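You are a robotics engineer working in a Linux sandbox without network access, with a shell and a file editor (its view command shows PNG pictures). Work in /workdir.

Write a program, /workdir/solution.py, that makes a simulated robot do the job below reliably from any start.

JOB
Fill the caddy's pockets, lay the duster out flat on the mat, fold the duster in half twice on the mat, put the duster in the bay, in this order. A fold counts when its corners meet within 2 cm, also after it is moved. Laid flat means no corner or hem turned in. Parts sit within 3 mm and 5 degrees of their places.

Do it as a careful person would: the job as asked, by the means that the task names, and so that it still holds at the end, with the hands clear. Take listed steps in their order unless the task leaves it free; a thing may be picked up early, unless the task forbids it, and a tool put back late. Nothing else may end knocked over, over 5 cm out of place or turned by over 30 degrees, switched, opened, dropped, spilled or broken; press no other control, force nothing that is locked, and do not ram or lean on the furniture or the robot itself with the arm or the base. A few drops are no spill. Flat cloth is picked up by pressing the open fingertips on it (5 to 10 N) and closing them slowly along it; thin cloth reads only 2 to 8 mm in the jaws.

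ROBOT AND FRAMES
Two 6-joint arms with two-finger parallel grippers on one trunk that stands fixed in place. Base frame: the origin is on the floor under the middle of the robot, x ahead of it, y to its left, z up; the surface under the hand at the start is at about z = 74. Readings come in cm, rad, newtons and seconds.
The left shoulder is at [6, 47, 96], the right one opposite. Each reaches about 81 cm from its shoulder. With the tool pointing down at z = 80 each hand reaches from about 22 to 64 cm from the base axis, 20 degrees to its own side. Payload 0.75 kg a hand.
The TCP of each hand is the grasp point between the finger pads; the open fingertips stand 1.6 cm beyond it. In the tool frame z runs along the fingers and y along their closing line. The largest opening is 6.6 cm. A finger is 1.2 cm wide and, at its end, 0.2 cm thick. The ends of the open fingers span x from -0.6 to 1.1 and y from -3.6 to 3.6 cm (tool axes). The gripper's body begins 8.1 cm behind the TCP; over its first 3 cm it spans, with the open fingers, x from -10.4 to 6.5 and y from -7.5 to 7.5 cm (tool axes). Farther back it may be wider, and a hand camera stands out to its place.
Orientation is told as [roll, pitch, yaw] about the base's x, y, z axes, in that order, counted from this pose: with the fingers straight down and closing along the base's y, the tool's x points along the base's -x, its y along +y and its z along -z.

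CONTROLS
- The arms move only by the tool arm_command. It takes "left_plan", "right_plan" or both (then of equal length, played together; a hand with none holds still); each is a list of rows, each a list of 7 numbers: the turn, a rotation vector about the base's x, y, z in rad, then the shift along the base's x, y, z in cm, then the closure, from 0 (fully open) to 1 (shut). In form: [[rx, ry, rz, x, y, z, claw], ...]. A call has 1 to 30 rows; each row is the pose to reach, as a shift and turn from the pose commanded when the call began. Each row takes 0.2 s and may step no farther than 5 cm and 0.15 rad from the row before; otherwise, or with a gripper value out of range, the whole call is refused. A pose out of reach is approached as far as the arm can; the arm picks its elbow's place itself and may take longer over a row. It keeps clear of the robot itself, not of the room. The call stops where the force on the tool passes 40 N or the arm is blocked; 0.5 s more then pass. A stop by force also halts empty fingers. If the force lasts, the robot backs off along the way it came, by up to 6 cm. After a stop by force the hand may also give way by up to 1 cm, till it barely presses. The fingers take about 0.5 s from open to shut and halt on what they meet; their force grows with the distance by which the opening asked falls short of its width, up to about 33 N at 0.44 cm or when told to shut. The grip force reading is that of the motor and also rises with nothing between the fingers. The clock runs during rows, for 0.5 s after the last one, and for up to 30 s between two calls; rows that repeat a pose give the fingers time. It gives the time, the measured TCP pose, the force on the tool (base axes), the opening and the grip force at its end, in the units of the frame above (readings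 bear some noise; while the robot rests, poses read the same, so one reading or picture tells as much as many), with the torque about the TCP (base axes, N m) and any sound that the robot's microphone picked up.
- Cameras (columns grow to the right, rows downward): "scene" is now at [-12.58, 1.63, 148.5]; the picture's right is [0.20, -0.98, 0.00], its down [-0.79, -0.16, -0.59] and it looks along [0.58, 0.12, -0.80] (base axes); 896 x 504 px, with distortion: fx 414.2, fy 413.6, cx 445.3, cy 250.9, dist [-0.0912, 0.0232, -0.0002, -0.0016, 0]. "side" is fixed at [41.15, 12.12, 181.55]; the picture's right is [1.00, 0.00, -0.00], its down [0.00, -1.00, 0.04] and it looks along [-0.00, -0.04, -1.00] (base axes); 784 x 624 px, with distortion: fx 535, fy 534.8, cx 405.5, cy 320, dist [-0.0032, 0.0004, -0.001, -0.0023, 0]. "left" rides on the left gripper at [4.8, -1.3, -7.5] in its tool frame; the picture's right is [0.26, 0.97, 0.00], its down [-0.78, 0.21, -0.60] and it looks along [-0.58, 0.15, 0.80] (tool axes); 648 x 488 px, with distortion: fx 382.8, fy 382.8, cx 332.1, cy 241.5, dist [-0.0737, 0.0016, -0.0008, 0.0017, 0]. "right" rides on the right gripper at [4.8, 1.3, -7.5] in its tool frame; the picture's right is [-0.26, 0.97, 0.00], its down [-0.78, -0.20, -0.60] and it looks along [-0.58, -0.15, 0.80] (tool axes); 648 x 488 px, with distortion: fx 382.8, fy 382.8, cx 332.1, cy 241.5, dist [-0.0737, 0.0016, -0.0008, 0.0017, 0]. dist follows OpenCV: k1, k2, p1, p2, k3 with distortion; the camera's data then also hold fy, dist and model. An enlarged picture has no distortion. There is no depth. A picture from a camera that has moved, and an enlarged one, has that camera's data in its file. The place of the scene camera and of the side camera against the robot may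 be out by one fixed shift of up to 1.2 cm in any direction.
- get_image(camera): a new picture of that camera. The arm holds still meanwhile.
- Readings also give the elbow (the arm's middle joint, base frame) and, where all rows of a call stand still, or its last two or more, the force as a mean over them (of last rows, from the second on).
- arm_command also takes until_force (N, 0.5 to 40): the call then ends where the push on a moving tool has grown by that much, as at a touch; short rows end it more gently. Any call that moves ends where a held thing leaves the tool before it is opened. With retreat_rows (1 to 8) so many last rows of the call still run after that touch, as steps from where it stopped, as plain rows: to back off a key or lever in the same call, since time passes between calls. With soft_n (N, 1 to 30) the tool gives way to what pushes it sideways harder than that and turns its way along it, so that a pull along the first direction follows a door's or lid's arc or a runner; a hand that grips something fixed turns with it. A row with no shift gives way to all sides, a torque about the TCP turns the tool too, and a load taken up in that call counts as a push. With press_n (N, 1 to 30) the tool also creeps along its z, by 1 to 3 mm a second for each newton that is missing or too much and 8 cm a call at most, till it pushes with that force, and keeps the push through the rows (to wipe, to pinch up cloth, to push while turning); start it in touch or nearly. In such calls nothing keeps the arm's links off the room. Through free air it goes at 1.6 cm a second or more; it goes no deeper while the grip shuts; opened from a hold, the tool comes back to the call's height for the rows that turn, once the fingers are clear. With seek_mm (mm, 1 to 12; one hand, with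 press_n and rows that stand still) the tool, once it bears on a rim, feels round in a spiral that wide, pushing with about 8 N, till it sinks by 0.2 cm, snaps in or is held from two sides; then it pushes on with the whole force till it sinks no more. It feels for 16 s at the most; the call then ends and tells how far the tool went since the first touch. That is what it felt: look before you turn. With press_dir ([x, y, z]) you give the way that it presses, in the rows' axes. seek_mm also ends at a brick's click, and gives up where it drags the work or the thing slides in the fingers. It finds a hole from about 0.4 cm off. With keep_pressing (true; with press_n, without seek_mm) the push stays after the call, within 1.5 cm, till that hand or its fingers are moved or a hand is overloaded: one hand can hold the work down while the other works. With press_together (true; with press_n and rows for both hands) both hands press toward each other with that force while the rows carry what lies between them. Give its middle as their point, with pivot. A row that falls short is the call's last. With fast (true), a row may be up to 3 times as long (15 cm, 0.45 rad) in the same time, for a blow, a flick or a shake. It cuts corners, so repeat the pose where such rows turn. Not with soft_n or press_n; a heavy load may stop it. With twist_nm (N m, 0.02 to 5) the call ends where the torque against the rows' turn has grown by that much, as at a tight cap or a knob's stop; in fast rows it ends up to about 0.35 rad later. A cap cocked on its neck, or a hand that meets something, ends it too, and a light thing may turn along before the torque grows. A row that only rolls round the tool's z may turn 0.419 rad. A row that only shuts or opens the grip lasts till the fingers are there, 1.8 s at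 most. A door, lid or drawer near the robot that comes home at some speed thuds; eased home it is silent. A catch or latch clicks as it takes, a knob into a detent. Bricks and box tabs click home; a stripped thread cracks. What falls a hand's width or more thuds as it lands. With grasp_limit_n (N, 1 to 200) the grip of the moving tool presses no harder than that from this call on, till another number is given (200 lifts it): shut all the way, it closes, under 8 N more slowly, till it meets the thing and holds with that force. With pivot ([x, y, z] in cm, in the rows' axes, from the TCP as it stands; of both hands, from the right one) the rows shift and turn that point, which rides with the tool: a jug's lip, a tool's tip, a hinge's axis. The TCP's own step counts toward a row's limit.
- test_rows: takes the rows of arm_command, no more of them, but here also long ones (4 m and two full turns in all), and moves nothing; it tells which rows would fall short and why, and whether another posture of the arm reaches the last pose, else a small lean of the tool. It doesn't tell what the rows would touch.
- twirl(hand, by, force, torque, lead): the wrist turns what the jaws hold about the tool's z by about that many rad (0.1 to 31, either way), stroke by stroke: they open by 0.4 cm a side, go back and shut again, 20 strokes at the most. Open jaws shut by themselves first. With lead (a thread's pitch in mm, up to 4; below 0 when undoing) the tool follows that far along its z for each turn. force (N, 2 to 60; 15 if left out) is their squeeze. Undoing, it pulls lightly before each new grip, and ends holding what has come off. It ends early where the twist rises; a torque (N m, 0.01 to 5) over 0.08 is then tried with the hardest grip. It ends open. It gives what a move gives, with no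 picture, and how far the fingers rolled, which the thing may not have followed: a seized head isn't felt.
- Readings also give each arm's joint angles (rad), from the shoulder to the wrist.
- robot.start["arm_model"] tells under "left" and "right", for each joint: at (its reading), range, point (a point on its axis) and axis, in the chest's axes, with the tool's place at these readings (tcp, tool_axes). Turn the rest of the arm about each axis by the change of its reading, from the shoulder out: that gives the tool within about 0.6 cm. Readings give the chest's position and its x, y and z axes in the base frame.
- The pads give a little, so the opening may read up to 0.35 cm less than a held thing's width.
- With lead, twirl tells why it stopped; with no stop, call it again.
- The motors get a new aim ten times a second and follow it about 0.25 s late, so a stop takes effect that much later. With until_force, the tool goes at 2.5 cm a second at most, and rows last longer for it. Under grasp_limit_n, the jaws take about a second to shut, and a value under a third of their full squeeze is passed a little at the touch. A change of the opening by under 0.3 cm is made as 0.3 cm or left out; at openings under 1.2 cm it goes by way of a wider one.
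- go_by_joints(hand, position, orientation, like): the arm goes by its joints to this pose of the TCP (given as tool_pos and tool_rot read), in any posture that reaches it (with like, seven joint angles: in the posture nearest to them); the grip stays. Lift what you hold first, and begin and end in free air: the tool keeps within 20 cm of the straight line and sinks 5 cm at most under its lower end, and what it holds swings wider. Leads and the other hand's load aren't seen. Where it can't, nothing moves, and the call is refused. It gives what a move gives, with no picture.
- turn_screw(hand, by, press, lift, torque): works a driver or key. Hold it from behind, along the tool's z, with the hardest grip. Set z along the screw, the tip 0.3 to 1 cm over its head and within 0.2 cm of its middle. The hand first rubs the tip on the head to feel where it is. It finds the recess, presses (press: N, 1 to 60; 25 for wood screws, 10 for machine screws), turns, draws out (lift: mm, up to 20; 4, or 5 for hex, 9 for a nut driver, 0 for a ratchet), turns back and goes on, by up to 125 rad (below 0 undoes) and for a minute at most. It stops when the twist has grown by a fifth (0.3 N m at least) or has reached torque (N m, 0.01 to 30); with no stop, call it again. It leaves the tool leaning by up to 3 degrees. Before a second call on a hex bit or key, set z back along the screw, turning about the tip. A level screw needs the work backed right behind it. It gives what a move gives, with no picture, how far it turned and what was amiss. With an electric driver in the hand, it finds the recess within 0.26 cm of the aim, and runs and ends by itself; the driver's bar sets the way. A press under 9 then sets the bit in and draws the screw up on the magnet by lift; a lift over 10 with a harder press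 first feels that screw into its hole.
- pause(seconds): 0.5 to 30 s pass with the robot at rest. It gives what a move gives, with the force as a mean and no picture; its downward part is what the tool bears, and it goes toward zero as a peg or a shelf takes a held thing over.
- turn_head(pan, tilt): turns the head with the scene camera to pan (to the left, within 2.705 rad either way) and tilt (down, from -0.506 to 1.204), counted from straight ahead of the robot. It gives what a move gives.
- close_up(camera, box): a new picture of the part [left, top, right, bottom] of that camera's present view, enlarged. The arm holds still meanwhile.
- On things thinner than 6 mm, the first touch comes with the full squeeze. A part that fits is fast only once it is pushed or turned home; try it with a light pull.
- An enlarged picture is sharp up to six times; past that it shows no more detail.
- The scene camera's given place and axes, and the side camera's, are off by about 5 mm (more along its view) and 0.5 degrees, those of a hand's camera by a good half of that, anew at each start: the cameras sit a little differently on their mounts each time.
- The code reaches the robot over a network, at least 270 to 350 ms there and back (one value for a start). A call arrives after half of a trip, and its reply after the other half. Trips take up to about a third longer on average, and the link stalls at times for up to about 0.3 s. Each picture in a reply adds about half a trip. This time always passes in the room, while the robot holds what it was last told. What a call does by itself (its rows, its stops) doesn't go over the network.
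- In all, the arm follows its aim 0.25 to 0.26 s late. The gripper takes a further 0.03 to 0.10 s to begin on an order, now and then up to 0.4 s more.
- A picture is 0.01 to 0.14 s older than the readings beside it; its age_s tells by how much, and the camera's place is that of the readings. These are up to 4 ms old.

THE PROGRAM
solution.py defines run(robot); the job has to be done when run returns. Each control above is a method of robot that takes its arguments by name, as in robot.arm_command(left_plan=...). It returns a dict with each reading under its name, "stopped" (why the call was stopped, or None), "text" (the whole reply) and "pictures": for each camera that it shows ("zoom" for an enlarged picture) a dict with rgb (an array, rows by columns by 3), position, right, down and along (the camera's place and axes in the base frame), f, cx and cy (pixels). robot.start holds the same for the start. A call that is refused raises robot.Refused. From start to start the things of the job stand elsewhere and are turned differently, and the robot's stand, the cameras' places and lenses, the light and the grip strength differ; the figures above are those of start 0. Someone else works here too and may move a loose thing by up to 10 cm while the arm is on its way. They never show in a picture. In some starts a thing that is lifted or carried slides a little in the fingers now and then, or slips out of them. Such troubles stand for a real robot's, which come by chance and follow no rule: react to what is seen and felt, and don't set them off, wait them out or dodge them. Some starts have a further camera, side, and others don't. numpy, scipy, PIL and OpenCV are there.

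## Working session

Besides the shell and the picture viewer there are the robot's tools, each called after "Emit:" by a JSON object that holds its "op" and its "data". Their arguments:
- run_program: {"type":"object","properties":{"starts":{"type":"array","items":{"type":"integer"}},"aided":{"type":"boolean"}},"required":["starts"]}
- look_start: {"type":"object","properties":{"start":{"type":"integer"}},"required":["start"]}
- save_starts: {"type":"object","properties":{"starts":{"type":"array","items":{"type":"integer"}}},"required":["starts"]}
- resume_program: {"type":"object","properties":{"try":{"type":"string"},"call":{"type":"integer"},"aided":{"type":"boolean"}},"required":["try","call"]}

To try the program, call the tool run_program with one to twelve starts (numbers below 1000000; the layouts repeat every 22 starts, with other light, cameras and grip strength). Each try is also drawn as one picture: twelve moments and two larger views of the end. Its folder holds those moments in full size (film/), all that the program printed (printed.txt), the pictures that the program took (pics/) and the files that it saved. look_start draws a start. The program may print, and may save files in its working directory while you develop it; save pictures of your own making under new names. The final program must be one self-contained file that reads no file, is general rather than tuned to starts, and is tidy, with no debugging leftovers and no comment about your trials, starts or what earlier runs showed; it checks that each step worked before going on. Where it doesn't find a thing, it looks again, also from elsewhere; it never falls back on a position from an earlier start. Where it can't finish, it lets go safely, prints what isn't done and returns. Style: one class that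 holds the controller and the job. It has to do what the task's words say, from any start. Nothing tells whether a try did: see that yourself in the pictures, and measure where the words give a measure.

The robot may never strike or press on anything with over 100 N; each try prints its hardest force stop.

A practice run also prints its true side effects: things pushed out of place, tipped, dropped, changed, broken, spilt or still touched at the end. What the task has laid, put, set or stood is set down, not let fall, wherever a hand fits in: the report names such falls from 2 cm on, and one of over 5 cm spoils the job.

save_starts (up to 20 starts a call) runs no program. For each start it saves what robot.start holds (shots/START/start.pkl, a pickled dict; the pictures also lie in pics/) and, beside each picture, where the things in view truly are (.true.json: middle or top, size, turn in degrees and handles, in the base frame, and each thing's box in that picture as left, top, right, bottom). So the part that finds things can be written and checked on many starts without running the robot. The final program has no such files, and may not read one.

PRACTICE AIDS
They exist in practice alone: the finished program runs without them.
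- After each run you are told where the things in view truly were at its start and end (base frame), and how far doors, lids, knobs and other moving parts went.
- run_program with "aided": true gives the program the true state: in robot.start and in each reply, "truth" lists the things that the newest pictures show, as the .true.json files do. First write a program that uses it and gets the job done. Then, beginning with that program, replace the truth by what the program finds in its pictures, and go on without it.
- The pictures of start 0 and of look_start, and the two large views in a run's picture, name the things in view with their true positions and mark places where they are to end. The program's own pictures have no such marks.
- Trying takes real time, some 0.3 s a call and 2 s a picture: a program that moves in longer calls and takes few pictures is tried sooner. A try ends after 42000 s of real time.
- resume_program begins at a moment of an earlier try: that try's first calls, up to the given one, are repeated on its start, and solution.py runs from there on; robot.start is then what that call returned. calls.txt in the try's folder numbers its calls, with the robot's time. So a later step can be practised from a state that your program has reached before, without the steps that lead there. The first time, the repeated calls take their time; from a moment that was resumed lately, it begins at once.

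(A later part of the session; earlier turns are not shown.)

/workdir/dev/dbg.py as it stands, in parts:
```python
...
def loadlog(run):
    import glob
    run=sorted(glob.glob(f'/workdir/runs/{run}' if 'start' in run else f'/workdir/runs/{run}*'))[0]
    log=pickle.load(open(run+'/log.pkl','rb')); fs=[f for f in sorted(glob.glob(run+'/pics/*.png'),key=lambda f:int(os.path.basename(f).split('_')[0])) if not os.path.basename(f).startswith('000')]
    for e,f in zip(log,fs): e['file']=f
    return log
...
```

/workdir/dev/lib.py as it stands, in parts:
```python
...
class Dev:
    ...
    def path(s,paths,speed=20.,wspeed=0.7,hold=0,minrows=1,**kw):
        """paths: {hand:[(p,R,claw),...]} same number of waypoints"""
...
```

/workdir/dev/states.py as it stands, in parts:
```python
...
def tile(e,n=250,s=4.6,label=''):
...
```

Emit:
{"op": "run_program", "data": {"starts": [0,2,4,6,8,11,12,14,15,16,18,20], "aided": true}}

```text
start 0: the program ran to its end; ended at 1019 s after 421 calls; force stops 0; side effects: none; picture: runs/044_start0/film.png
truly, at the start (base frame, cm): lens cleaner bottle middle [36.2, -11.3, 78.8], turned 108.0 degrees; pocket line tester middle [55.9, -7.0, 77.4], turned 114.0 degrees; pocket torch middle [64.8, -9.5, 77.8], turned 106.0 degrees; fuse case middle [49.5, -1.9, 75.8], turned -173.0 degrees; spare lock relay middle [32.9, -1.9, 75.9], turned -49.0 degrees; spare push switch middle [61.8, -1.7, 75.8], turned -48.0 degrees; small screw pot middle [48.3, -7.9, 76.0], turned -175.0 degrees; duster middle [52.2, 37.5, 75.8], its own corners [[54.3, 45.8, 74.1], [52.8, 37.3, 74.1], [42.3, 27.7, 74.1], [60.6, 35.2, 74.1]], 27% lying open; mat top [49.6, 19.0, 74.0], turned -90.0 degrees; bay top [55.6, -27.5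, 74.4], turned -90.0 degrees; service caddy middle [48.8, -27.5, 75.2], turned -90.0 degrees
truly, at the end (base frame, cm): lens cleaner bottle middle [42.7, -20.7, 79.2], turned 106.0 degrees; pocket line tester middle [42.6, -27.5, 77.8], turned -89.0 degrees; pocket torch middle [42.7, -34.3, 78.2], turned 31.0 degrees; fuse case middle [36.1, -20.1, 76.2], turned -90.0 degrees; spare lock relay middle [36.1, -25.4, 76.3], turned -89.0 degrees; spare push switch middle [36.1, -29.9, 76.2], turned 10.0 degrees; small screw pot middle [36.1, -34.9, 76.4], turned -161.0 degrees; duster middle [46.9, 15.2, 74.2], its own corners [[60.9, 0.4, 74.3], [61.8, 29.6, 74.3], [32.8, 30.4, 74.3], [31.9, 1.3, 74.1]], 98% lying open; mat top [49.6, 19.0, 74.0], turned -90.0 degrees; bay top [55.7, -27.5, 74.4], turned -90.0 degrees; service caddy middle [48.9, -27.5, 75.2], turned -90.0 degrees

start 2: the program ran to its end; ended at 1047 s after 425 calls; force stops 0; side effects: none; picture: runs/044_start2/film.png
truly, at the start (base frame, cm): lens cleaner bottle middle [43.2, -14.8, 78.8], turned 28.0 degrees; pocket line tester middle [55.2, -12.6, 77.4], turned -152.0 degrees; pocket torch middle [62.9, -6.6, 77.8], turned 110.0 degrees; fuse case middle [34.3, -15.1, 75.8], turned -75.0 degrees; spare lock relay middle [41.6, -9.1, 75.9], turned -137.0 degrees; spare push switch middle [48.8, -9.6, 75.8], turned 37.0 degrees; small screw pot middle [55.8, -5.5, 76.0], turned 103.0 degrees; duster middle [45.1, 43.1, 75.9], its own corners [[45.7, 51.2, 74.1], [45.2, 43.5, 74.1], [39.1, 32.3, 74.1], [51.6, 41.9, 74.4]], 25% lying open; mat top [49.6, 14.0, 74.0], turned -90.0 degrees; bay top [55.6, -32.5, 74.4], turned -90.0 degrees
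truly, at the end (base frame, cm): lens cleaner bottle middle [42.7, -25.7, 79.2], turned 27.0 degrees; pocket line tester middle [42.8, -32.5, 77.8], turned 90.0 degrees; pocket torch middle [42.7, -39.3, 78.2], turned 21.0 degrees; fuse case middle [36.2, -25.1, 76.2], turned 90.0 degrees; spare lock relay middle [36.2, -30.4, 76.3], turned -90.0 degrees; spare push switch middle [36.2, -34.9, 76.2], turned 98.0 degrees; small screw pot middle [36.2, -39.9, 76.4], turned -32.0 degrees; duster middle [44.9, 11.8, 74.3], its own corners [[33.4, -3.4, 74.1], [36.0, 22.4, 74.1], [58.3, 26.8, 74.6], [58.7, -2.1, 74.3]], 87% lying open; mat top [49.6, 14.0, 74.0], turned -90.0 degrees; bay top [55.8, -32.5, 74.4], turned -90.0 degrees; service caddy middle [48.9, -32.5, 75.2], turned -90.0 degrees

start 4: the program ran to its end; ended at 1052 s after 447 calls; force stops 0; side effects: none; picture: runs/044_start4/film.png
truly, at the start (base frame, cm): lens cleaner bottle middle [60.0, -9.4, 78.8], turned -114.0 degrees; pocket line tester middle [69.9, -15.8, 77.4], turned 62.0 degrees; pocket torch middle [29.7, -9.7, 77.8], turned -52.0 degrees; fuse case middle [57.0, -16.0, 75.8], turned 34.0 degrees; spare lock relay middle [36.9, -7.0, 75.9], turned -106.0 degrees; spare push switch middle [49.6, -6.1, 75.8], turned 39.0 degrees; small screw pot middle [48.3, -12.8, 76.0], turned 103.0 degrees; duster middle [52.9, 33.5, 76.0], its own corners [[52.4, 42.8, 74.1], [53.0, 34.0, 74.1], [46.0, 21.5, 74.1], [61.1, 31.5, 74.1]], 26% lying open; mat top [49.6, 14.0, 74.0], turned -90.0 degrees; bay top [55.6, -32.5, 74.4], turned -90.0 degrees
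truly, at the end (base frame, cm): lens cleaner bottle middle [42.7, -25.7, 79.2], turned -160.0 degrees; pocket line tester middle [42.7, -32.5, 77.8], turned -90.0 degrees; pocket torch middle [42.6, -39.4, 78.2], turned -53.0 degrees; fuse case middle [36.1, -25.2, 76.2], turned -90.0 degrees; spare lock relay middle [36.0, -30.5, 76.3], turned -90.0 degrees; spare push switch middle [36.0, -34.9, 76.2], turned -51.0 degrees; small screw pot middle [36.0, -39.9, 76.4], turned 72.0 degrees; duster middle [39.5, 11.0, 74.3], its own corners [[45.0, 25.7, 74.1], [47.4, 25.5, 74.1], [47.3, -3.6, 74.5], [45.3, -3.3, 74.1]], 55% lying open; mat top [49.6, 14.0, 74.0], turned -90.0 degrees; bay top [55.7, -32.5, 74.4], turned -90.0 degrees; service caddy middle [48.8, -32.5, 75.2], turned -90.0 degrees

start 6: the program ran to its end; ended at 1016 s after 425 calls; force stops 0; side effects: none; picture: runs/044_start6/film.png
truly, at the start (base frame, cm): lens cleaner bottle middle [55.9, -19.0, 78.8], turned -47.0 degrees; pocket line tester middle [63.9, -13.0, 77.4], turned 171.0 degrees; pocket torch middle [38.2, -18.5, 77.8], turned -133.0 degrees; fuse case middle [26.8, -19.7, 75.8], turned -63.0 degrees; spare lock relay middle [34.0, -12.8, 75.9], turned -172.0 degrees; spare push switch middle [54.7, -10.7, 75.8], turned -81.0 degrees; small screw pot middle [44.7, -15.7, 76.0], turned 146.0 degrees; duster middle [51.2, 34.7, 76.0], its own corners [[53.4, 42.4, 74.1], [51.2, 35.6, 74.1], [43.3, 24.2, 74.1], [58.2, 30.8, 74.1]], 24% lying open; mat top [44.6, 9.0, 74.0], turned -90.0 degrees; bay top [50.6, -37.5, 74.4], turned -90.0 degrees
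truly, at the end (base frame, cm): lens cleaner bottle middle [37.6, -30.8, 79.2], turned -152.0 degrees; pocket line tester middle [37.6, -37.5, 77.8], turned -91.0 degrees; pocket torch middle [37.6, -44.4, 78.2], turned -133.0 degrees; fuse case middle [31.1, -30.2, 76.2], turned -90.0 degrees; spare lock relay middle [31.1, -35.5, 76.3], turned 90.0 degrees; spare push switch middle [31.1, -40.0, 76.2], turned 114.0 degrees; small screw pot middle [31.0, -45.1, 76.4], turned 41.0 degrees; duster middle [35.2, -5.4, 75.4], its own corners [[37.4, -7.1, 74.1], [26.8, -12.2, 74.2], [29.1, 7.3, 74.2], [28.4, -13.3, 75.5]], 32% lying open; mat top [44.6, 9.0, 74.0], turned -90.0 degrees; bay top [50.7, -37.6, 74.4], turned -90.0 degrees; service caddy middle [43.8, -37.6, 75.2], turned -90.0 degrees

start 8: the program ran to its end; ended at 1180 s after 509 calls; force stops 1, the hardest at 40 N; side effects: none; picture: runs/044_start8/film.png
truly, at the start (base frame, cm): lens cleaner bottle middle [50.0, -10.5, 78.8], turned 179.0 degrees; pocket line tester middle [63.9, -12.5, 77.4], turned -72.0 degrees; pocket torch middle [44.1, -19.7, 77.8], turned -94.0 degrees; fuse case middle [38.9, -22.4, 75.8], turned -79.0 degrees; spare lock relay middle [38.3, -14.9, 75.9], turned -90.0 degrees; spare push switch middle [57.1, -19.7, 75.8], turned -139.0 degrees; small screw pot middle [50.4, -20.1, 76.0], turned -29.0 degrees; duster middle [48.5, 27.8, 76.0], its own corners [[53.3, 33.2, 74.1], [48.1, 28.1, 74.1], [39.0, 18.5, 74.1], [52.0, 21.5, 74.3]], 21% lying open; mat top [44.6, 9.0, 74.0], turned -90.0 degrees; bay top [50.6, -37.5, 74.4], turned -90.0 degrees; service caddy middle [43.8, -37.5, 75.2], turned -90.0 degrees
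truly, at the end (base frame, cm): lens cleaner bottle middle [37.9, -30.7, 79.2], turned 59.0 degrees; pocket line tester middle [37.9, -37.5, 77.8], turned -90.0 degrees; pocket torch middle [37.8, -44.3, 78.2], turned -94.0 degrees; fuse case middle [31.3, -30.0, 76.2], turned 90.0 degrees; spare lock relay middle [31.2, -35.3, 76.3], turned 89.0 degrees; spare push switch middle [31.3, -39.9, 76.2], turned 132.0 degrees; small screw pot middle [31.2, -44.8, 76.4], turned -119.0 degrees; duster middle [43.3, 7.2, 74.2], its own corners [[27.2, -5.8, 74.1], [32.6, 20.6, 74.1], [59.7, 19.8, 74.3], [55.9, -8.8, 75.1]], 99% lying open; mat top [44.6, 9.0, 74.0], turned -90.0 degrees; bay top [50.9, -37.5, 74.4], turned -90.0 degrees; service caddy middle [44.0, -37.5, 75.2], turned -90.0 degrees

start 11: the program ran to its end; ended at 946 s after 408 calls; force stops 0; side effects: none; picture: runs/044_start11/film.png
truly, at the start (base frame, cm): lens cleaner bottle middle [52.9, -33.0, 78.8], turned -82.0 degrees; pocket line tester middle [62.5, -37.3, 77.4], turned 138.0 degrees; pocket torch middle [45.5, -42.7, 77.8], turned -114.0 degrees; fuse case middle [38.9, -41.5, 75.8], turned -76.0 degrees; spare lock relay middle [36.7, -32.0, 75.9], turned -160.0 degrees; spare push switch middle [51.2, -42.2, 75.8], turned -40.0 degrees; small screw pot middle [28.0, -35.2, 76.0], turned -100.0 degrees; duster middle [40.7, 12.4, 75.7], its own corners [[41.3, 20.7, 74.1], [41.4, 12.7, 74.1], [39.2, -1.1, 74.1], [45.5, 12.8, 78.3]], 23% lying open; mat top [44.6, -11.0, 74.0], turned -90.0 degrees; bay top [50.6, -57.5, 74.4], turned -90.0 degrees; service caddy middle [43.8, -57.5, 75.2], turned -90.0 degrees
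truly, at the end (base frame, cm): lens cleaner bottle middle [37.6, -50.8, 79.2], turned -81.0 degrees; pocket line tester middle [37.7, -57.5, 77.8], turned 90.0 degrees; pocket torch middle [37.7, -64.4, 78.2], turned -114.0 degrees; fuse case middle [31.1, -50.2, 76.2], turned 90.0 degrees; spare lock relay middle [31.1, -55.5, 76.3], turned 91.0 degrees; spare push switch middle [31.1, -60.0, 76.2], turned -129.0 degrees; small screw pot middle [31.0, -65.0, 76.4], turned 119.0 degrees; duster middle [40.4, -8.6, 74.3], its own corners [[31.3, -23.3, 74.1], [52.0, -22.3, 75.7], [54.2, 6.1, 74.5], [31.8, 2.3, 74.1]], 81% lying open; mat top [44.6, -11.0, 74.0], turned -90.0 degrees; bay top [50.7, -57.5, 74.4], turned -90.0 degrees; service caddy middle [43.8, -57.5, 75.2], turned -90.0 degrees

start 12: the program ran to its end; ended at 1010 s after 446 calls; force stops 0; side effects: none; picture: runs/044_start12/film.png
truly, at the start (base frame, cm): lens cleaner bottle middle [30.0, -17.7, 78.8], turned 174.0 degrees; pocket line tester middle [49.3, -16.9, 77.4], turned 47.0 degrees; pocket torch middle [58.8, -18.7, 77.8], turned -39.0 degrees; fuse case middle [30.2, -11.8, 75.8], turned -26.0 degrees; spare lock relay middle [38.2, -14.1, 75.9], turned 53.0 degrees; spare push switch middle [33.9, -23.2, 75.8], turned -62.0 degrees; small screw pot middle [42.3, -21.2, 76.0], turned -55.0 degrees; duster middle [49.3, 30.1, 75.7], its own corners [[49.4, 39.1, 74.1], [49.1, 31.1, 74.1], [46.9, 16.3, 74.1], [53.1, 29.9, 78.3]], 23% lying open; mat top [44.6, 9.0, 74.0], turned -90.0 degrees; bay top [50.6, -37.5, 74.4], turned -90.0 degrees; service caddy middle [43.8, -37.5, 75.2], turned -90.0 degrees
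truly, at the end (base frame, cm): lens cleaner bottle middle [37.7, -30.8, 79.2], turned 175.0 degrees; pocket line tester middle [37.6, -37.6, 77.8], turned -90.0 degrees; pocket torch middle [37.6, -44.4, 78.2], turned -100.0 degrees; fuse case middle [31.1, -30.2, 76.2], turned -91.0 degrees; spare lock relay middle [31.1, -35.5, 76.3], turned 89.0 degrees; spare push switch middle [31.1, -40.0, 76.2], turned -107.0 degrees; small screw pot middle [31.1, -45.0, 76.4], turned -158.0 degrees; duster middle [34.1, 12.2, 74.7], its own corners [[33.1, -7.2, 74.6], [43.0, 8.6, 75.6], [36.3, 22.4, 74.3], [42.2, 11.4, 78.0]], 48% lying open; mat top [44.6, 9.0, 74.0], turned -90.0 degrees; bay top [50.7, -37.5, 74.4], turned -90.0 degrees; service caddy middle [43.8, -37.5, 75.2], turned -90.0 degrees

start 14: the program ran to its end; ended at 994 s after 413 calls; force stops 0; side effects: none; picture: runs/044_start14/film.png
truly, at the start (base frame, cm): lens cleaner bottle middle [22.9, -17.9, 78.8], turned 139.0 degrees; pocket line tester middle [35.0, -18.8, 77.4], turned 17.0 degrees; pocket torch middle [52.2, -17.6, 77.8], turned 60.0 degrees; fuse case middle [26.5, -24.2, 75.8], turned 11.0 degrees; spare lock relay middle [56.8, -26.5, 75.9], turned 84.0 degrees; spare push switch middle [44.8, -15.5, 75.8], turned -152.0 degrees; small screw pot middle [35.6, -26.9, 76.1], turned -70.0 degrees; duster middle [43.9, 25.0, 75.7], its own corners [[46.9, 32.7, 74.1], [45.3, 23.6, 74.1], [36.9, 13.8, 74.1], [46.8, 16.6, 75.0]], 20% lying open; mat top [39.6, 4.0, 74.0], turned -90.0 degrees; bay top [45.6, -42.5, 74.4], turned -90.0 degrees; service caddy middle [38.8, -42.5, 75.2], turned -90.0 degrees; leaflet middle [71.9, -21.0, 87.3], turned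 -97.0 degrees
truly, at the end (base frame, cm): lens cleaner bottle middle [32.6, -35.8, 79.2], turned 140.0 degrees; pocket line tester middle [32.6, -42.6, 77.8], turned -89.0 degrees; pocket torch middle [32.7, -49.3, 78.2], turned -75.0 degrees; fuse case middle [26.1, -35.1, 76.2], turned 90.0 degrees; spare lock relay middle [26.1, -40.5, 76.3], turned -89.0 degrees; spare push switch middle [26.1, -44.9, 76.2], turned 148.0 degrees; small screw pot middle [26.1, -49.9, 76.4], turned 140.0 degrees; duster middle [41.0, 1.7, 74.1], its own corners [[55.1, 16.6, 74.1], [56.1, -12.5, 74.5], [26.3, -13.4, 74.1], [26.0, 16.4, 74.2]], 100% lying open; mat top [39.6, 4.0, 74.0], turned -90.0 degrees; bay top [45.7, -42.5, 74.4], turned -90.0 degrees; service caddy middle [38.9, -42.5, 75.2], turned -90.0 degrees

start 15: the program ran to its end; ended at 965 s after 428 calls; force stops 0; side effects: none; picture: runs/044_start15/film.png
truly, at the start (base frame, cm): lens cleaner bottle middle [55.0, -20.8, 78.8], turned -138.0 degrees; pocket line tester middle [56.4, -13.2, 77.4], turned 142.0 degrees; pocket torch middle [46.7, -13.9, 77.8], turned 29.0 degrees; fuse case middle [29.2, -11.9, 75.8], turned 87.0 degrees; spare lock relay middle [38.7, -11.1, 75.9], turned 4.0 degrees; spare push switch middle [26.9, -19.3, 75.8], turned 97.0 degrees; small screw pot middle [39.8, -20.1, 76.1], turned -78.0 degrees; duster middle [48.0, 26.2, 75.6], its own corners [[52.1, 34.2, 74.1], [48.4, 26.8, 74.1], [36.9, 17.6, 74.1], [53.7, 22.4, 74.1]], 25% lying open; mat top [44.6, 9.0, 74.0], turned -90.0 degrees; bay top [50.6, -37.5, 74.4], turned -90.0 degrees; service caddy middle [43.8, -37.5, 75.2], turned -90.0 degrees; leaflet middle [80.1, -20.6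, 87.3], turned -89.0 degrees
truly, at the end (base frame, cm): lens cleaner bottle middle [37.6, -30.7, 79.2], turned 87.0 degrees; pocket line tester middle [37.7, -37.6, 77.8], turned -90.0 degrees; pocket torch middle [37.6, -44.3, 78.2], turned 29.0 degrees; fuse case middle [31.0, -30.1, 76.2], turned -90.0 degrees; spare lock relay middle [31.1, -35.4, 76.3], turned -90.0 degrees; spare push switch middle [31.1, -39.9, 76.2], turned 68.0 degrees; small screw pot middle [31.1, -44.9, 76.4], turned -108.0 degrees; duster middle [42.1, 6.7, 74.3], its own corners [[27.7, 21.5, 74.1], [50.2, 19.8, 74.2], [56.5, -7.9, 75.1], [28.0, -7.6, 74.5]], 90% lying open; mat top [44.6, 9.0, 74.0], turned -90.0 degrees; bay top [50.7, -37.5, 74.4], turned -90.0 degrees; service caddy middle [43.8, -37.5, 75.2], turned -90.0 degrees

start 16: the program ran to its end; ended at 1096 s after 485 calls; force stops 0; side effects: none; picture: runs/044_start16/film.png
truly, at the start (base frame, cm): lens cleaner bottle middle [29.9, -28.0, 78.8], turned -121.0 degrees; pocket line tester middle [24.9, -36.0, 77.4], turned 55.0 degrees; pocket torch middle [54.7, -33.1, 77.8], turned -50.0 degrees; fuse case middle [22.1, -28.8, 75.8], turned 62.0 degrees; spare lock relay middle [42.2, -36.0, 75.9], turned -58.0 degrees; spare push switch middle [48.0, -27.8, 75.8], turned 69.0 degrees; small screw pot middle [41.6, -26.9, 76.1], turned -113.0 degrees; duster middle [43.1, 17.9, 75.9], its own corners [[47.3, 25.4, 74.1], [42.8, 18.2, 74.1], [32.7, 9.8, 74.1], [48.9, 13.4, 74.1]], 24% lying open; mat top [39.6, -6.0, 74.0], turned -90.0 degrees; bay top [45.6, -52.5, 74.4], turned -90.0 degrees; service caddy middle [38.8, -52.5, 75.2], turned -90.0 degrees
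truly, at the end (base frame, cm): lens cleaner bottle middle [32.5, -45.8, 79.2], turned -120.0 degrees; pocket line tester middle [32.6, -52.6, 77.8], turned 90.0 degrees; pocket torch middle [32.5, -59.4, 78.2], turned -50.0 degrees; fuse case middle [26.0, -45.2, 76.2], turned 89.0 degrees; spare lock relay middle [26.0, -50.5, 76.3], turned 90.0 degrees; spare push switch middle [26.0, -54.9, 76.2], turned -81.0 degrees; small screw pot middle [26.0, -59.9, 76.4], turned 68.0 degrees; duster middle [41.7, -3.9, 74.4], its own corners [[54.9, -19.4, 74.2], [25.7, -15.8, 74.1], [35.0, 10.5, 74.9], [56.9, 9.9, 74.1]], 88% lying open; mat top [39.6, -6.0, 74.0], turned -90.0 degrees; bay top [45.6, -52.5, 74.4], turned -90.0 degrees; service caddy middle [38.8, -52.5, 75.2], turned -90.0 degrees

start 18: the program ran to its end; ended at 1007 s after 425 calls; force stops 0; side effects: none; picture: runs/044_start18/film.png
truly, at the start (base frame, cm): lens cleaner bottle middle [61.0, -20.9, 78.8], turned -49.0 degrees; pocket line tester middle [51.3, -20.0, 77.4], turned -80.0 degrees; pocket torch middle [30.4, -11.0, 77.8], turned -106.0 degrees; fuse case middle [46.3, -13.1, 75.8], turned -71.0 degrees; spare lock relay middle [36.4, -11.1, 75.9], turned -87.0 degrees; spare push switch middle [37.4, -21.9, 75.8], turned 151.0 degrees; small screw pot middle [30.6, -22.2, 76.0], turned -12.0 degrees; duster middle [47.1, 26.7, 75.6], its own corners [[49.7, 35.2, 74.1], [50.2, 25.8, 74.1], [38.2, 17.1, 74.1], [52.0, 23.3, 74.1]], 24% lying open; mat top [44.6, 9.0, 74.0], turned -90.0 degrees; bay top [50.6, -37.5, 74.4], turned -90.0 degrees; service caddy middle [43.8, -37.5, 75.2], turned -90.0 degrees
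truly, at the end (base frame, cm): lens cleaner bottle middle [37.6, -30.8, 79.2], turned -155.0 degrees; pocket line tester middle [37.6, -37.5, 77.8], turned -90.0 degrees; pocket torch middle [37.6, -44.4, 78.2], turned -106.0 degrees; fuse case middle [30.9, -30.2, 76.2], turned -90.0 degrees; spare lock relay middle [31.0, -35.5, 76.3], turned -89.0 degrees; spare push switch middle [31.0, -40.0, 76.2], turned 121.0 degrees; small screw pot middle [31.0, -45.0, 76.4], turned 168.0 degrees; duster middle [34.8, 5.6, 75.4], its own corners [[40.8, 15.5, 75.0], [34.4, 9.8, 77.8], [28.3, -2.4, 77.7], [37.3, 6.3, 74.1]], 26% lying open; mat top [44.6, 9.0, 74.0], turned -90.0 degrees; bay top [50.6, -37.5, 74.4], turned -90.0 degrees; service caddy middle [43.8, -37.6, 75.2], turned -90.0 degrees

start 20: the program ran to its end; ended at 832 s after 350 calls; force stops 0; side effects: none; picture: runs/044_start20/film.png
truly, at the start (base frame, cm): lens cleaner bottle middle [53.8, -12.9, 78.8], turned 30.0 degrees; pocket line tester middle [36.6, -14.3, 77.4], turned 64.0 degrees; pocket torch middle [50.1, -21.1, 77.8], turned 15.0 degrees; fuse case middle [46.2, -12.3, 75.8], turned -6.0 degrees; spare lock relay middle [27.3, -18.3, 75.9], turned 35.0 degrees; spare push switch middle [43.3, -20.8, 75.8], turned 56.0 degrees; small screw pot middle [28.1, -10.7, 76.0], turned 87.0 degrees; duster middle [51.0, 28.9, 76.1], its own corners [[51.8, 36.6, 74.1], [50.9, 29.6, 74.1], [45.2, 16.4, 74.1], [56.4, 29.5, 74.1]], 24% lying open; mat top [44.6, 9.0, 74.0], turned -90.0 degrees; bay top [50.6, -37.5, 74.4], turned -90.0 degrees
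truly, at the end (base frame, cm): lens cleaner bottle middle [37.6, -30.8, 79.2], turned -106.0 degrees; pocket line tester middle [37.7, -37.6, 77.8], turned 90.0 degrees; pocket torch middle [37.6, -44.4, 78.2], turned 14.0 degrees; fuse case middle [31.1, -30.2, 76.2], turned 90.0 degrees; spare lock relay middle [31.1, -35.4, 76.3], turned -90.0 degrees; spare push switch middle [31.1, -40.0, 76.2], turned -20.0 degrees; small screw pot middle [31.1, -45.0, 76.4], turned 38.0 degrees; duster middle [50.6, -39.5, 75.0], its own corners [[56.4, -33.2, 74.7], [58.2, -33.2, 74.5], [60.1, -33.8, 74.5], [57.2, -33.3, 74.7]], 28% lying open; mat top [44.6, 9.0, 74.0], turned -90.0 degrees; bay top [50.7, -37.5, 74.4], turned -90.0 degrees; service caddy middle [43.8, -37.5, 75.2], turned -90.0 degrees
```

```bash
cd /workdir; cat > dev/crep.py <<'E'
import sys,glob,re
for r in sorted(glob.glob(f'/workdir/runs/{sys.argv[1]}*'),key=lambda r:int(r.split('start')[1])):
    L=open(r+'/log.txt').read().split('\n'); out=[]
    for l in L:
        h,_,t=l.partition('] '); t=t.strip(); n=h[1:].split('|')[0]
        if t.startswith('LOOK'): out.append(f"{n}:{t.split()[1][-3:] if t.split()[1][0]=='0' else '1.0'}")
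        elif t.startswith('TRAIL'): out.append('T'+t.split()[1][0])
        elif t.startswith('SPREAD'): w=t.split(); out.append(('+' if float(w[1])>0 else '-')+('M' if w[2]=='True' else 'r'))
        elif t.startswith(('FOLD','SCOOP','TURNOUT')): out.append(t.split()[0])
        elif t.startswith(('STOWED','STOPPED','SHORT','DONE')): out.append('{'+t[:30]+'}'+(h.split('|')[3] if t.startswith('DONE') else ''))
        elif not l.startswith('[') and l: out.append('\n'+l[:160])
    print(r.split('_')[-1],' '.join(out))
E
python3 dev/crep.py 044
```

```text
start0 181:.29 Tl 200:.30 +r 219:.75 -r 240:.97 -r 256:.86 +M 272:.98 -M 289:1.0 FOLD1 302:.45 303:.45 {STOPPED stopped in row 10 (lef} +r 320:.49 +r 338:.88 -M 353:.97 +M 369:1.0 -M 385:1.0 FOLD1 405:.94 406:.94 -M {DONE ['laying the duster flat,}r4669
start2 162:.26 Tl 177:.32 +r 199:.95 {STOPPED stopped in row 3 (left} -M 222:.88 +M 250:.89 -M 266:1.0 -r 284:.76 +r 315:.84 -M 330:.84 +M 347:.87 -M 362:.85 +M 378:.92 {STOPPED stopped in row 10 (rig} -M 395:.86 +M 411:.91 -M {DONE ['laying the duster flat,}r4952
start4 185:.29 Tl 198:.44 -r 218:.42 -r 236:.85 -M 253:.99 +r 268:.84 -M 283:.99 TURNOUT +r 307:.89 -M 322:1.0 FOLD1 335:.50 FOLD2 353:.21 354:.21 Tl 372:.40 +r 392:.98 TURNOUT -r 417:.89 +M 433:1.0 FOLD1 447:.44 {DONE ['laying the duster flat,}r4787
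start6 157:.26 Tl 170:.34 +r 188:.66 -r 203:.98 -M 221:1.0 FOLD1 233:.48 FOLD2 253:.41 254:.41 +r 276:.54 {STOPPED stopped in row 10 (rig} -r 295:.78 -r 313:.85 +M 329:.98 +r 346:.87 -M 369:.85 -M 387:.96 TURNOUT +r 408:.28 -r {DONE ['laying the duster flat,}r4806
start8 {STOPPED stopped in row 3 (righ} 230:.22 Tl 248:.29 +r 264:.47 -r 283:.51 +r 312:.76 {STOPPED stopped in row 10 (rig} +r 331:.85 -M 346:.94 -M 364:.96 -M 385:.84 +M 408:.88 -M 423:1.0 +M 439:.97 +r 462:.74 -r 487:.95 +M {DONE ['laying the duster flat,}r5323
start11 163:.26 Tl 177:.31 +r 200:.50 222:.50 -r 238:.94 -M 255:.97 -M 273:.99 FOLD1 286:.44 287:.44 {STOPPED stopped in row 10 (lef} +r 304:1.0 +r 319:.86 -M 339:.87 +M 355:.93 +M 372:.93 +M 394:.81 -M {DONE ['laying the duster flat,}r4880
start12 168:.27 Tl 181:.38 +r 201:.49 -r 219:.93 +r 245:.79 +r 262:.76 -r 282:.94 {STOPPED stopped in row 3 (righ} {STOPPED stopped in row 10 (lef} -M 316:.87 +M 338:.84 -M 353:.88 +M 372:.95 -M 389:.92 411:.96 TURNOUT -r 433:.32 Tl {DONE ['laying the duster flat,}r4675
start14 162:.20 Tl 175:.42 +r 202:.63 -r 218:.99 FOLD1 230:.44 231:.44 +r {STOPPED stopped in row 2 (righ} 247:.25 +r 264:.80 -r 279:.94 +M 295:.96 -M 310:.90 -M 327:1.0 FOLD1 339:.49 FOLD2 357:.45 358:.45 +r 375:.66 -r 399:1.0 -M {DONE ['laying the duster flat,}r4756
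start15 176:.24 Tl 189:.41 +r 207:.44 -r 223:.73 +r 239:.99 -M 255:1.0 FOLD1 267:.49 FOLD2 285:.43 286:.43 +r 311:.54 -r 332:.53 +r 348:.53 +r 366:.61 +r 382:.97 +r 397:.86 -M 412:.97 +M {DONE ['laying the duster flat,}r4688
start16 189:.25 Tl 207:.29 +r 222:.44 -r 241:.66 +r 268:.88 -M 295:.78 +r 319:.85 +M 343:.92 -M 361:.95 +r 380:.85 -M 395:1.0 FOLD1 407:.51 FOLD2 425:.24 SCOOP {STOPPED stopped in row 3 (righ} 437:.46 438:.46 +r 454:1.0 -M 469:.95 -M {DONE ['laying the duster flat,}r5040
start18 158:.25 Tl 181:.35 -r 196:.72 -r 213:.96 +M 236:.99 -M 254:.97 +r 272:.76 -r 287:.94 TURNOUT +r 310:.84 -M 325:.98 TURNOUT +r 346:.34 {STOPPED stopped in row 10 (lef} -r 367:.36 Tl 380:.40 +r {STOPPED stopped in row 2 (left} 406:.30 -r {DONE ['laying the duster flat,}r4902
start20 152:.15 Tl 165:.38 -r 181:.45 +r 207:.38 +r 228:.73 -r 248:.87 -M 266:.94 +r 284:.88 -M 301:1.0 FOLD1 313:.50 FOLD2 333:.26 SCOOP {STOWED True 3.8 [[56.4, -33.2,} {DONE []}r3875
```

```bash
cd /workdir; cat > dev/st2.py <<'E'
import sys; sys.path.insert(0,'/workdir/dev')
from states import *
num=sys.argv[1]; cols=int(sys.argv[2]); n=1680//cols; ims=[]
for k in sys.argv[3:]:
    k,_,sel=k.partition(':'); E=[e for e in loadlog(f'{num}_start{k}') if e['tag']=='duster']
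    if sel: a,b=map(int,sel.split('-')); E=[e for e in E if a<=e['n']<=b]
    t=[tile(e,n,n/46,k) for e in E]; ims+=t
    if not sel: ims+=[np.zeros((n,n,3),np.uint8)]*(-len(ims)%cols)
ims+=[np.zeros((n,n,3),np.uint8)]*(-len(ims)%cols)
cv2.imwrite('/workdir/v/s.png',np.vstack([np.hstack(ims[i:i+cols]) for i in range(0,len(ims),cols)]))
E
python3 dev/st2.py 044 8 0 2 4
```

```text
(no output)
```

View /workdir/v/s.png

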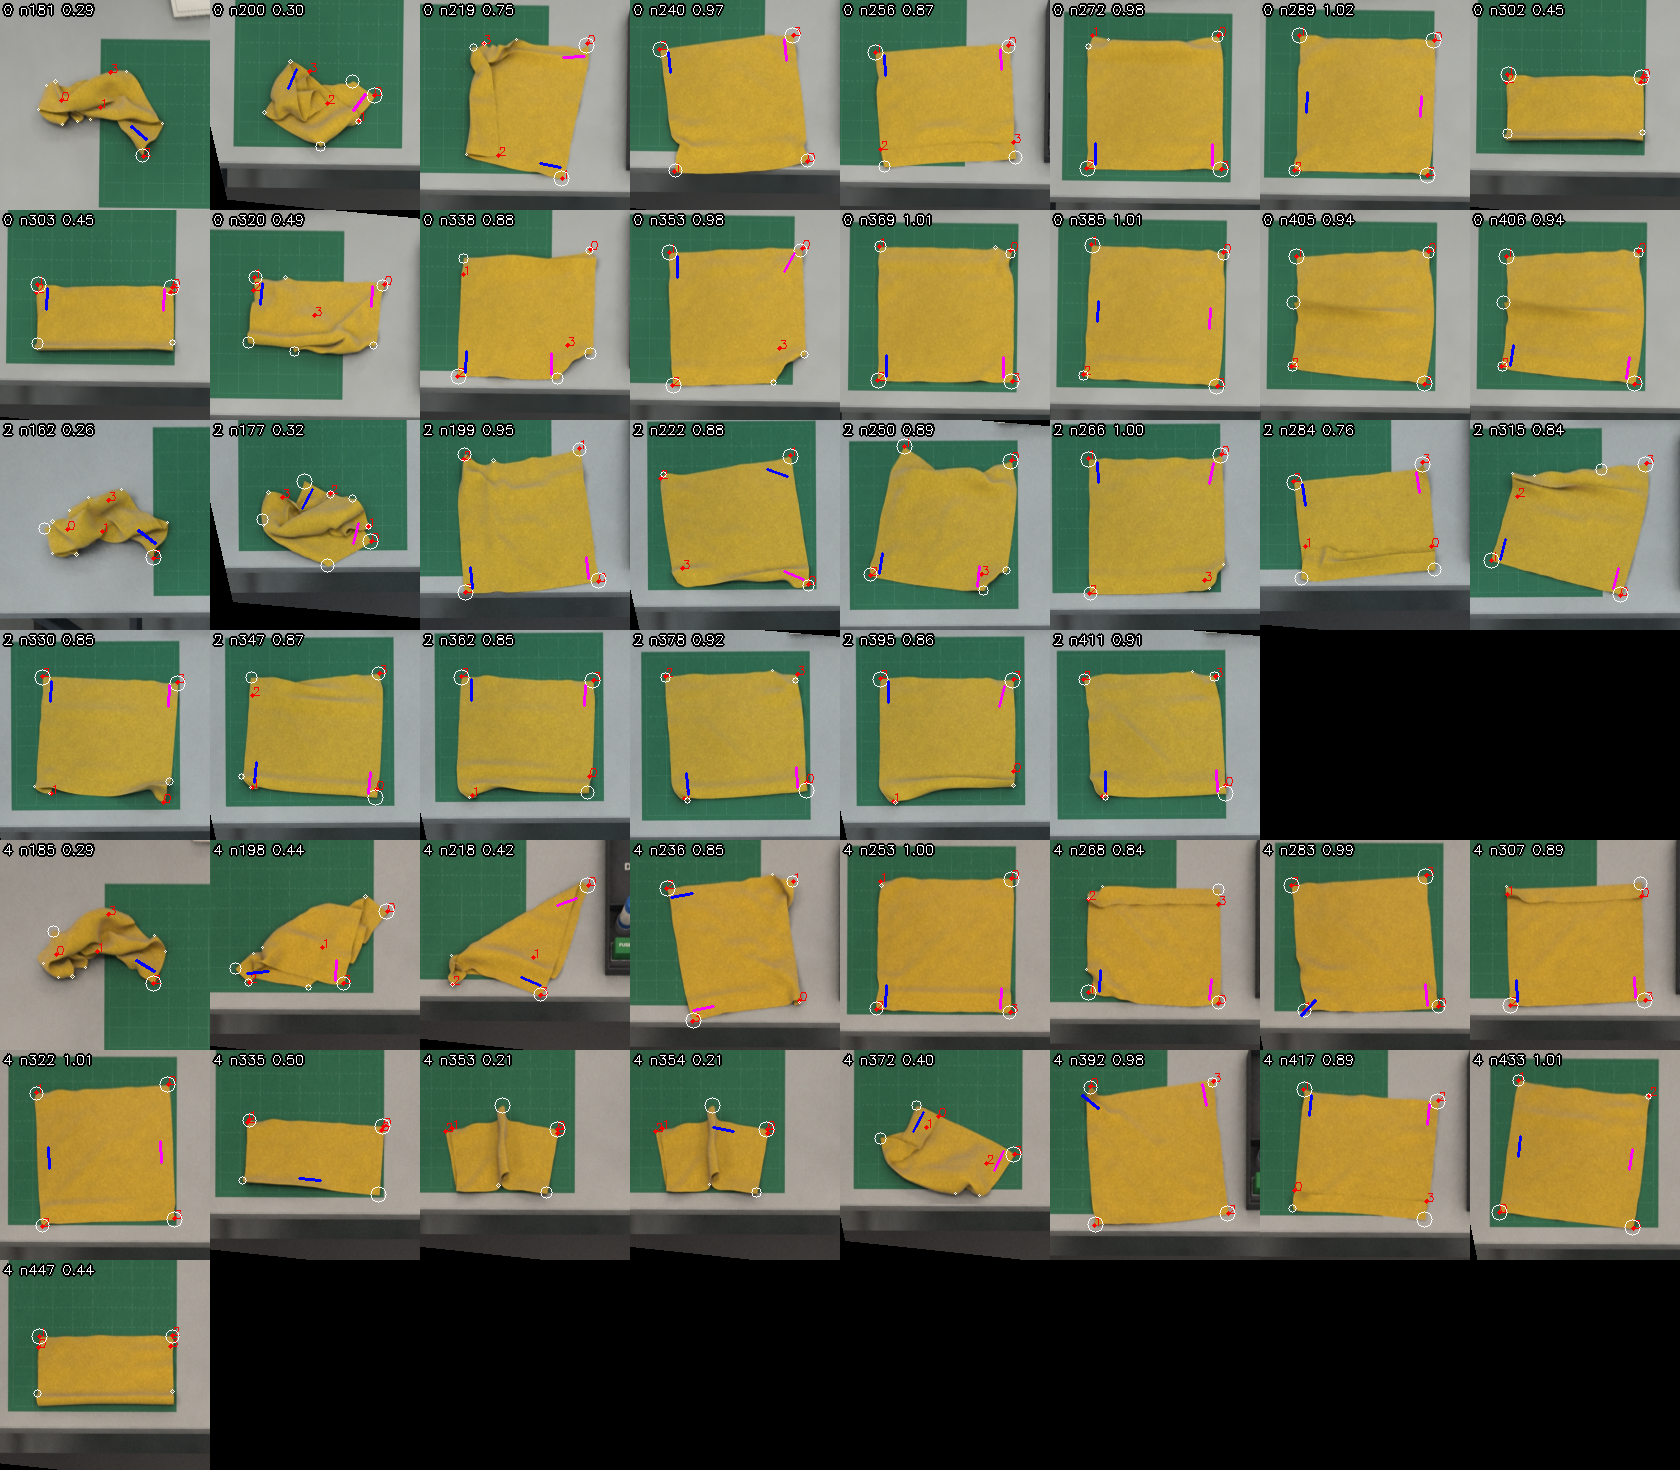

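```bash
cd /workdir; python3 dev/st2.py 044 9 6 8 11 14; cp v/s.png v/s1.png;  python3 dev/st2.py 044 9 12 15 16 18 20
```

```text
(no output)
```

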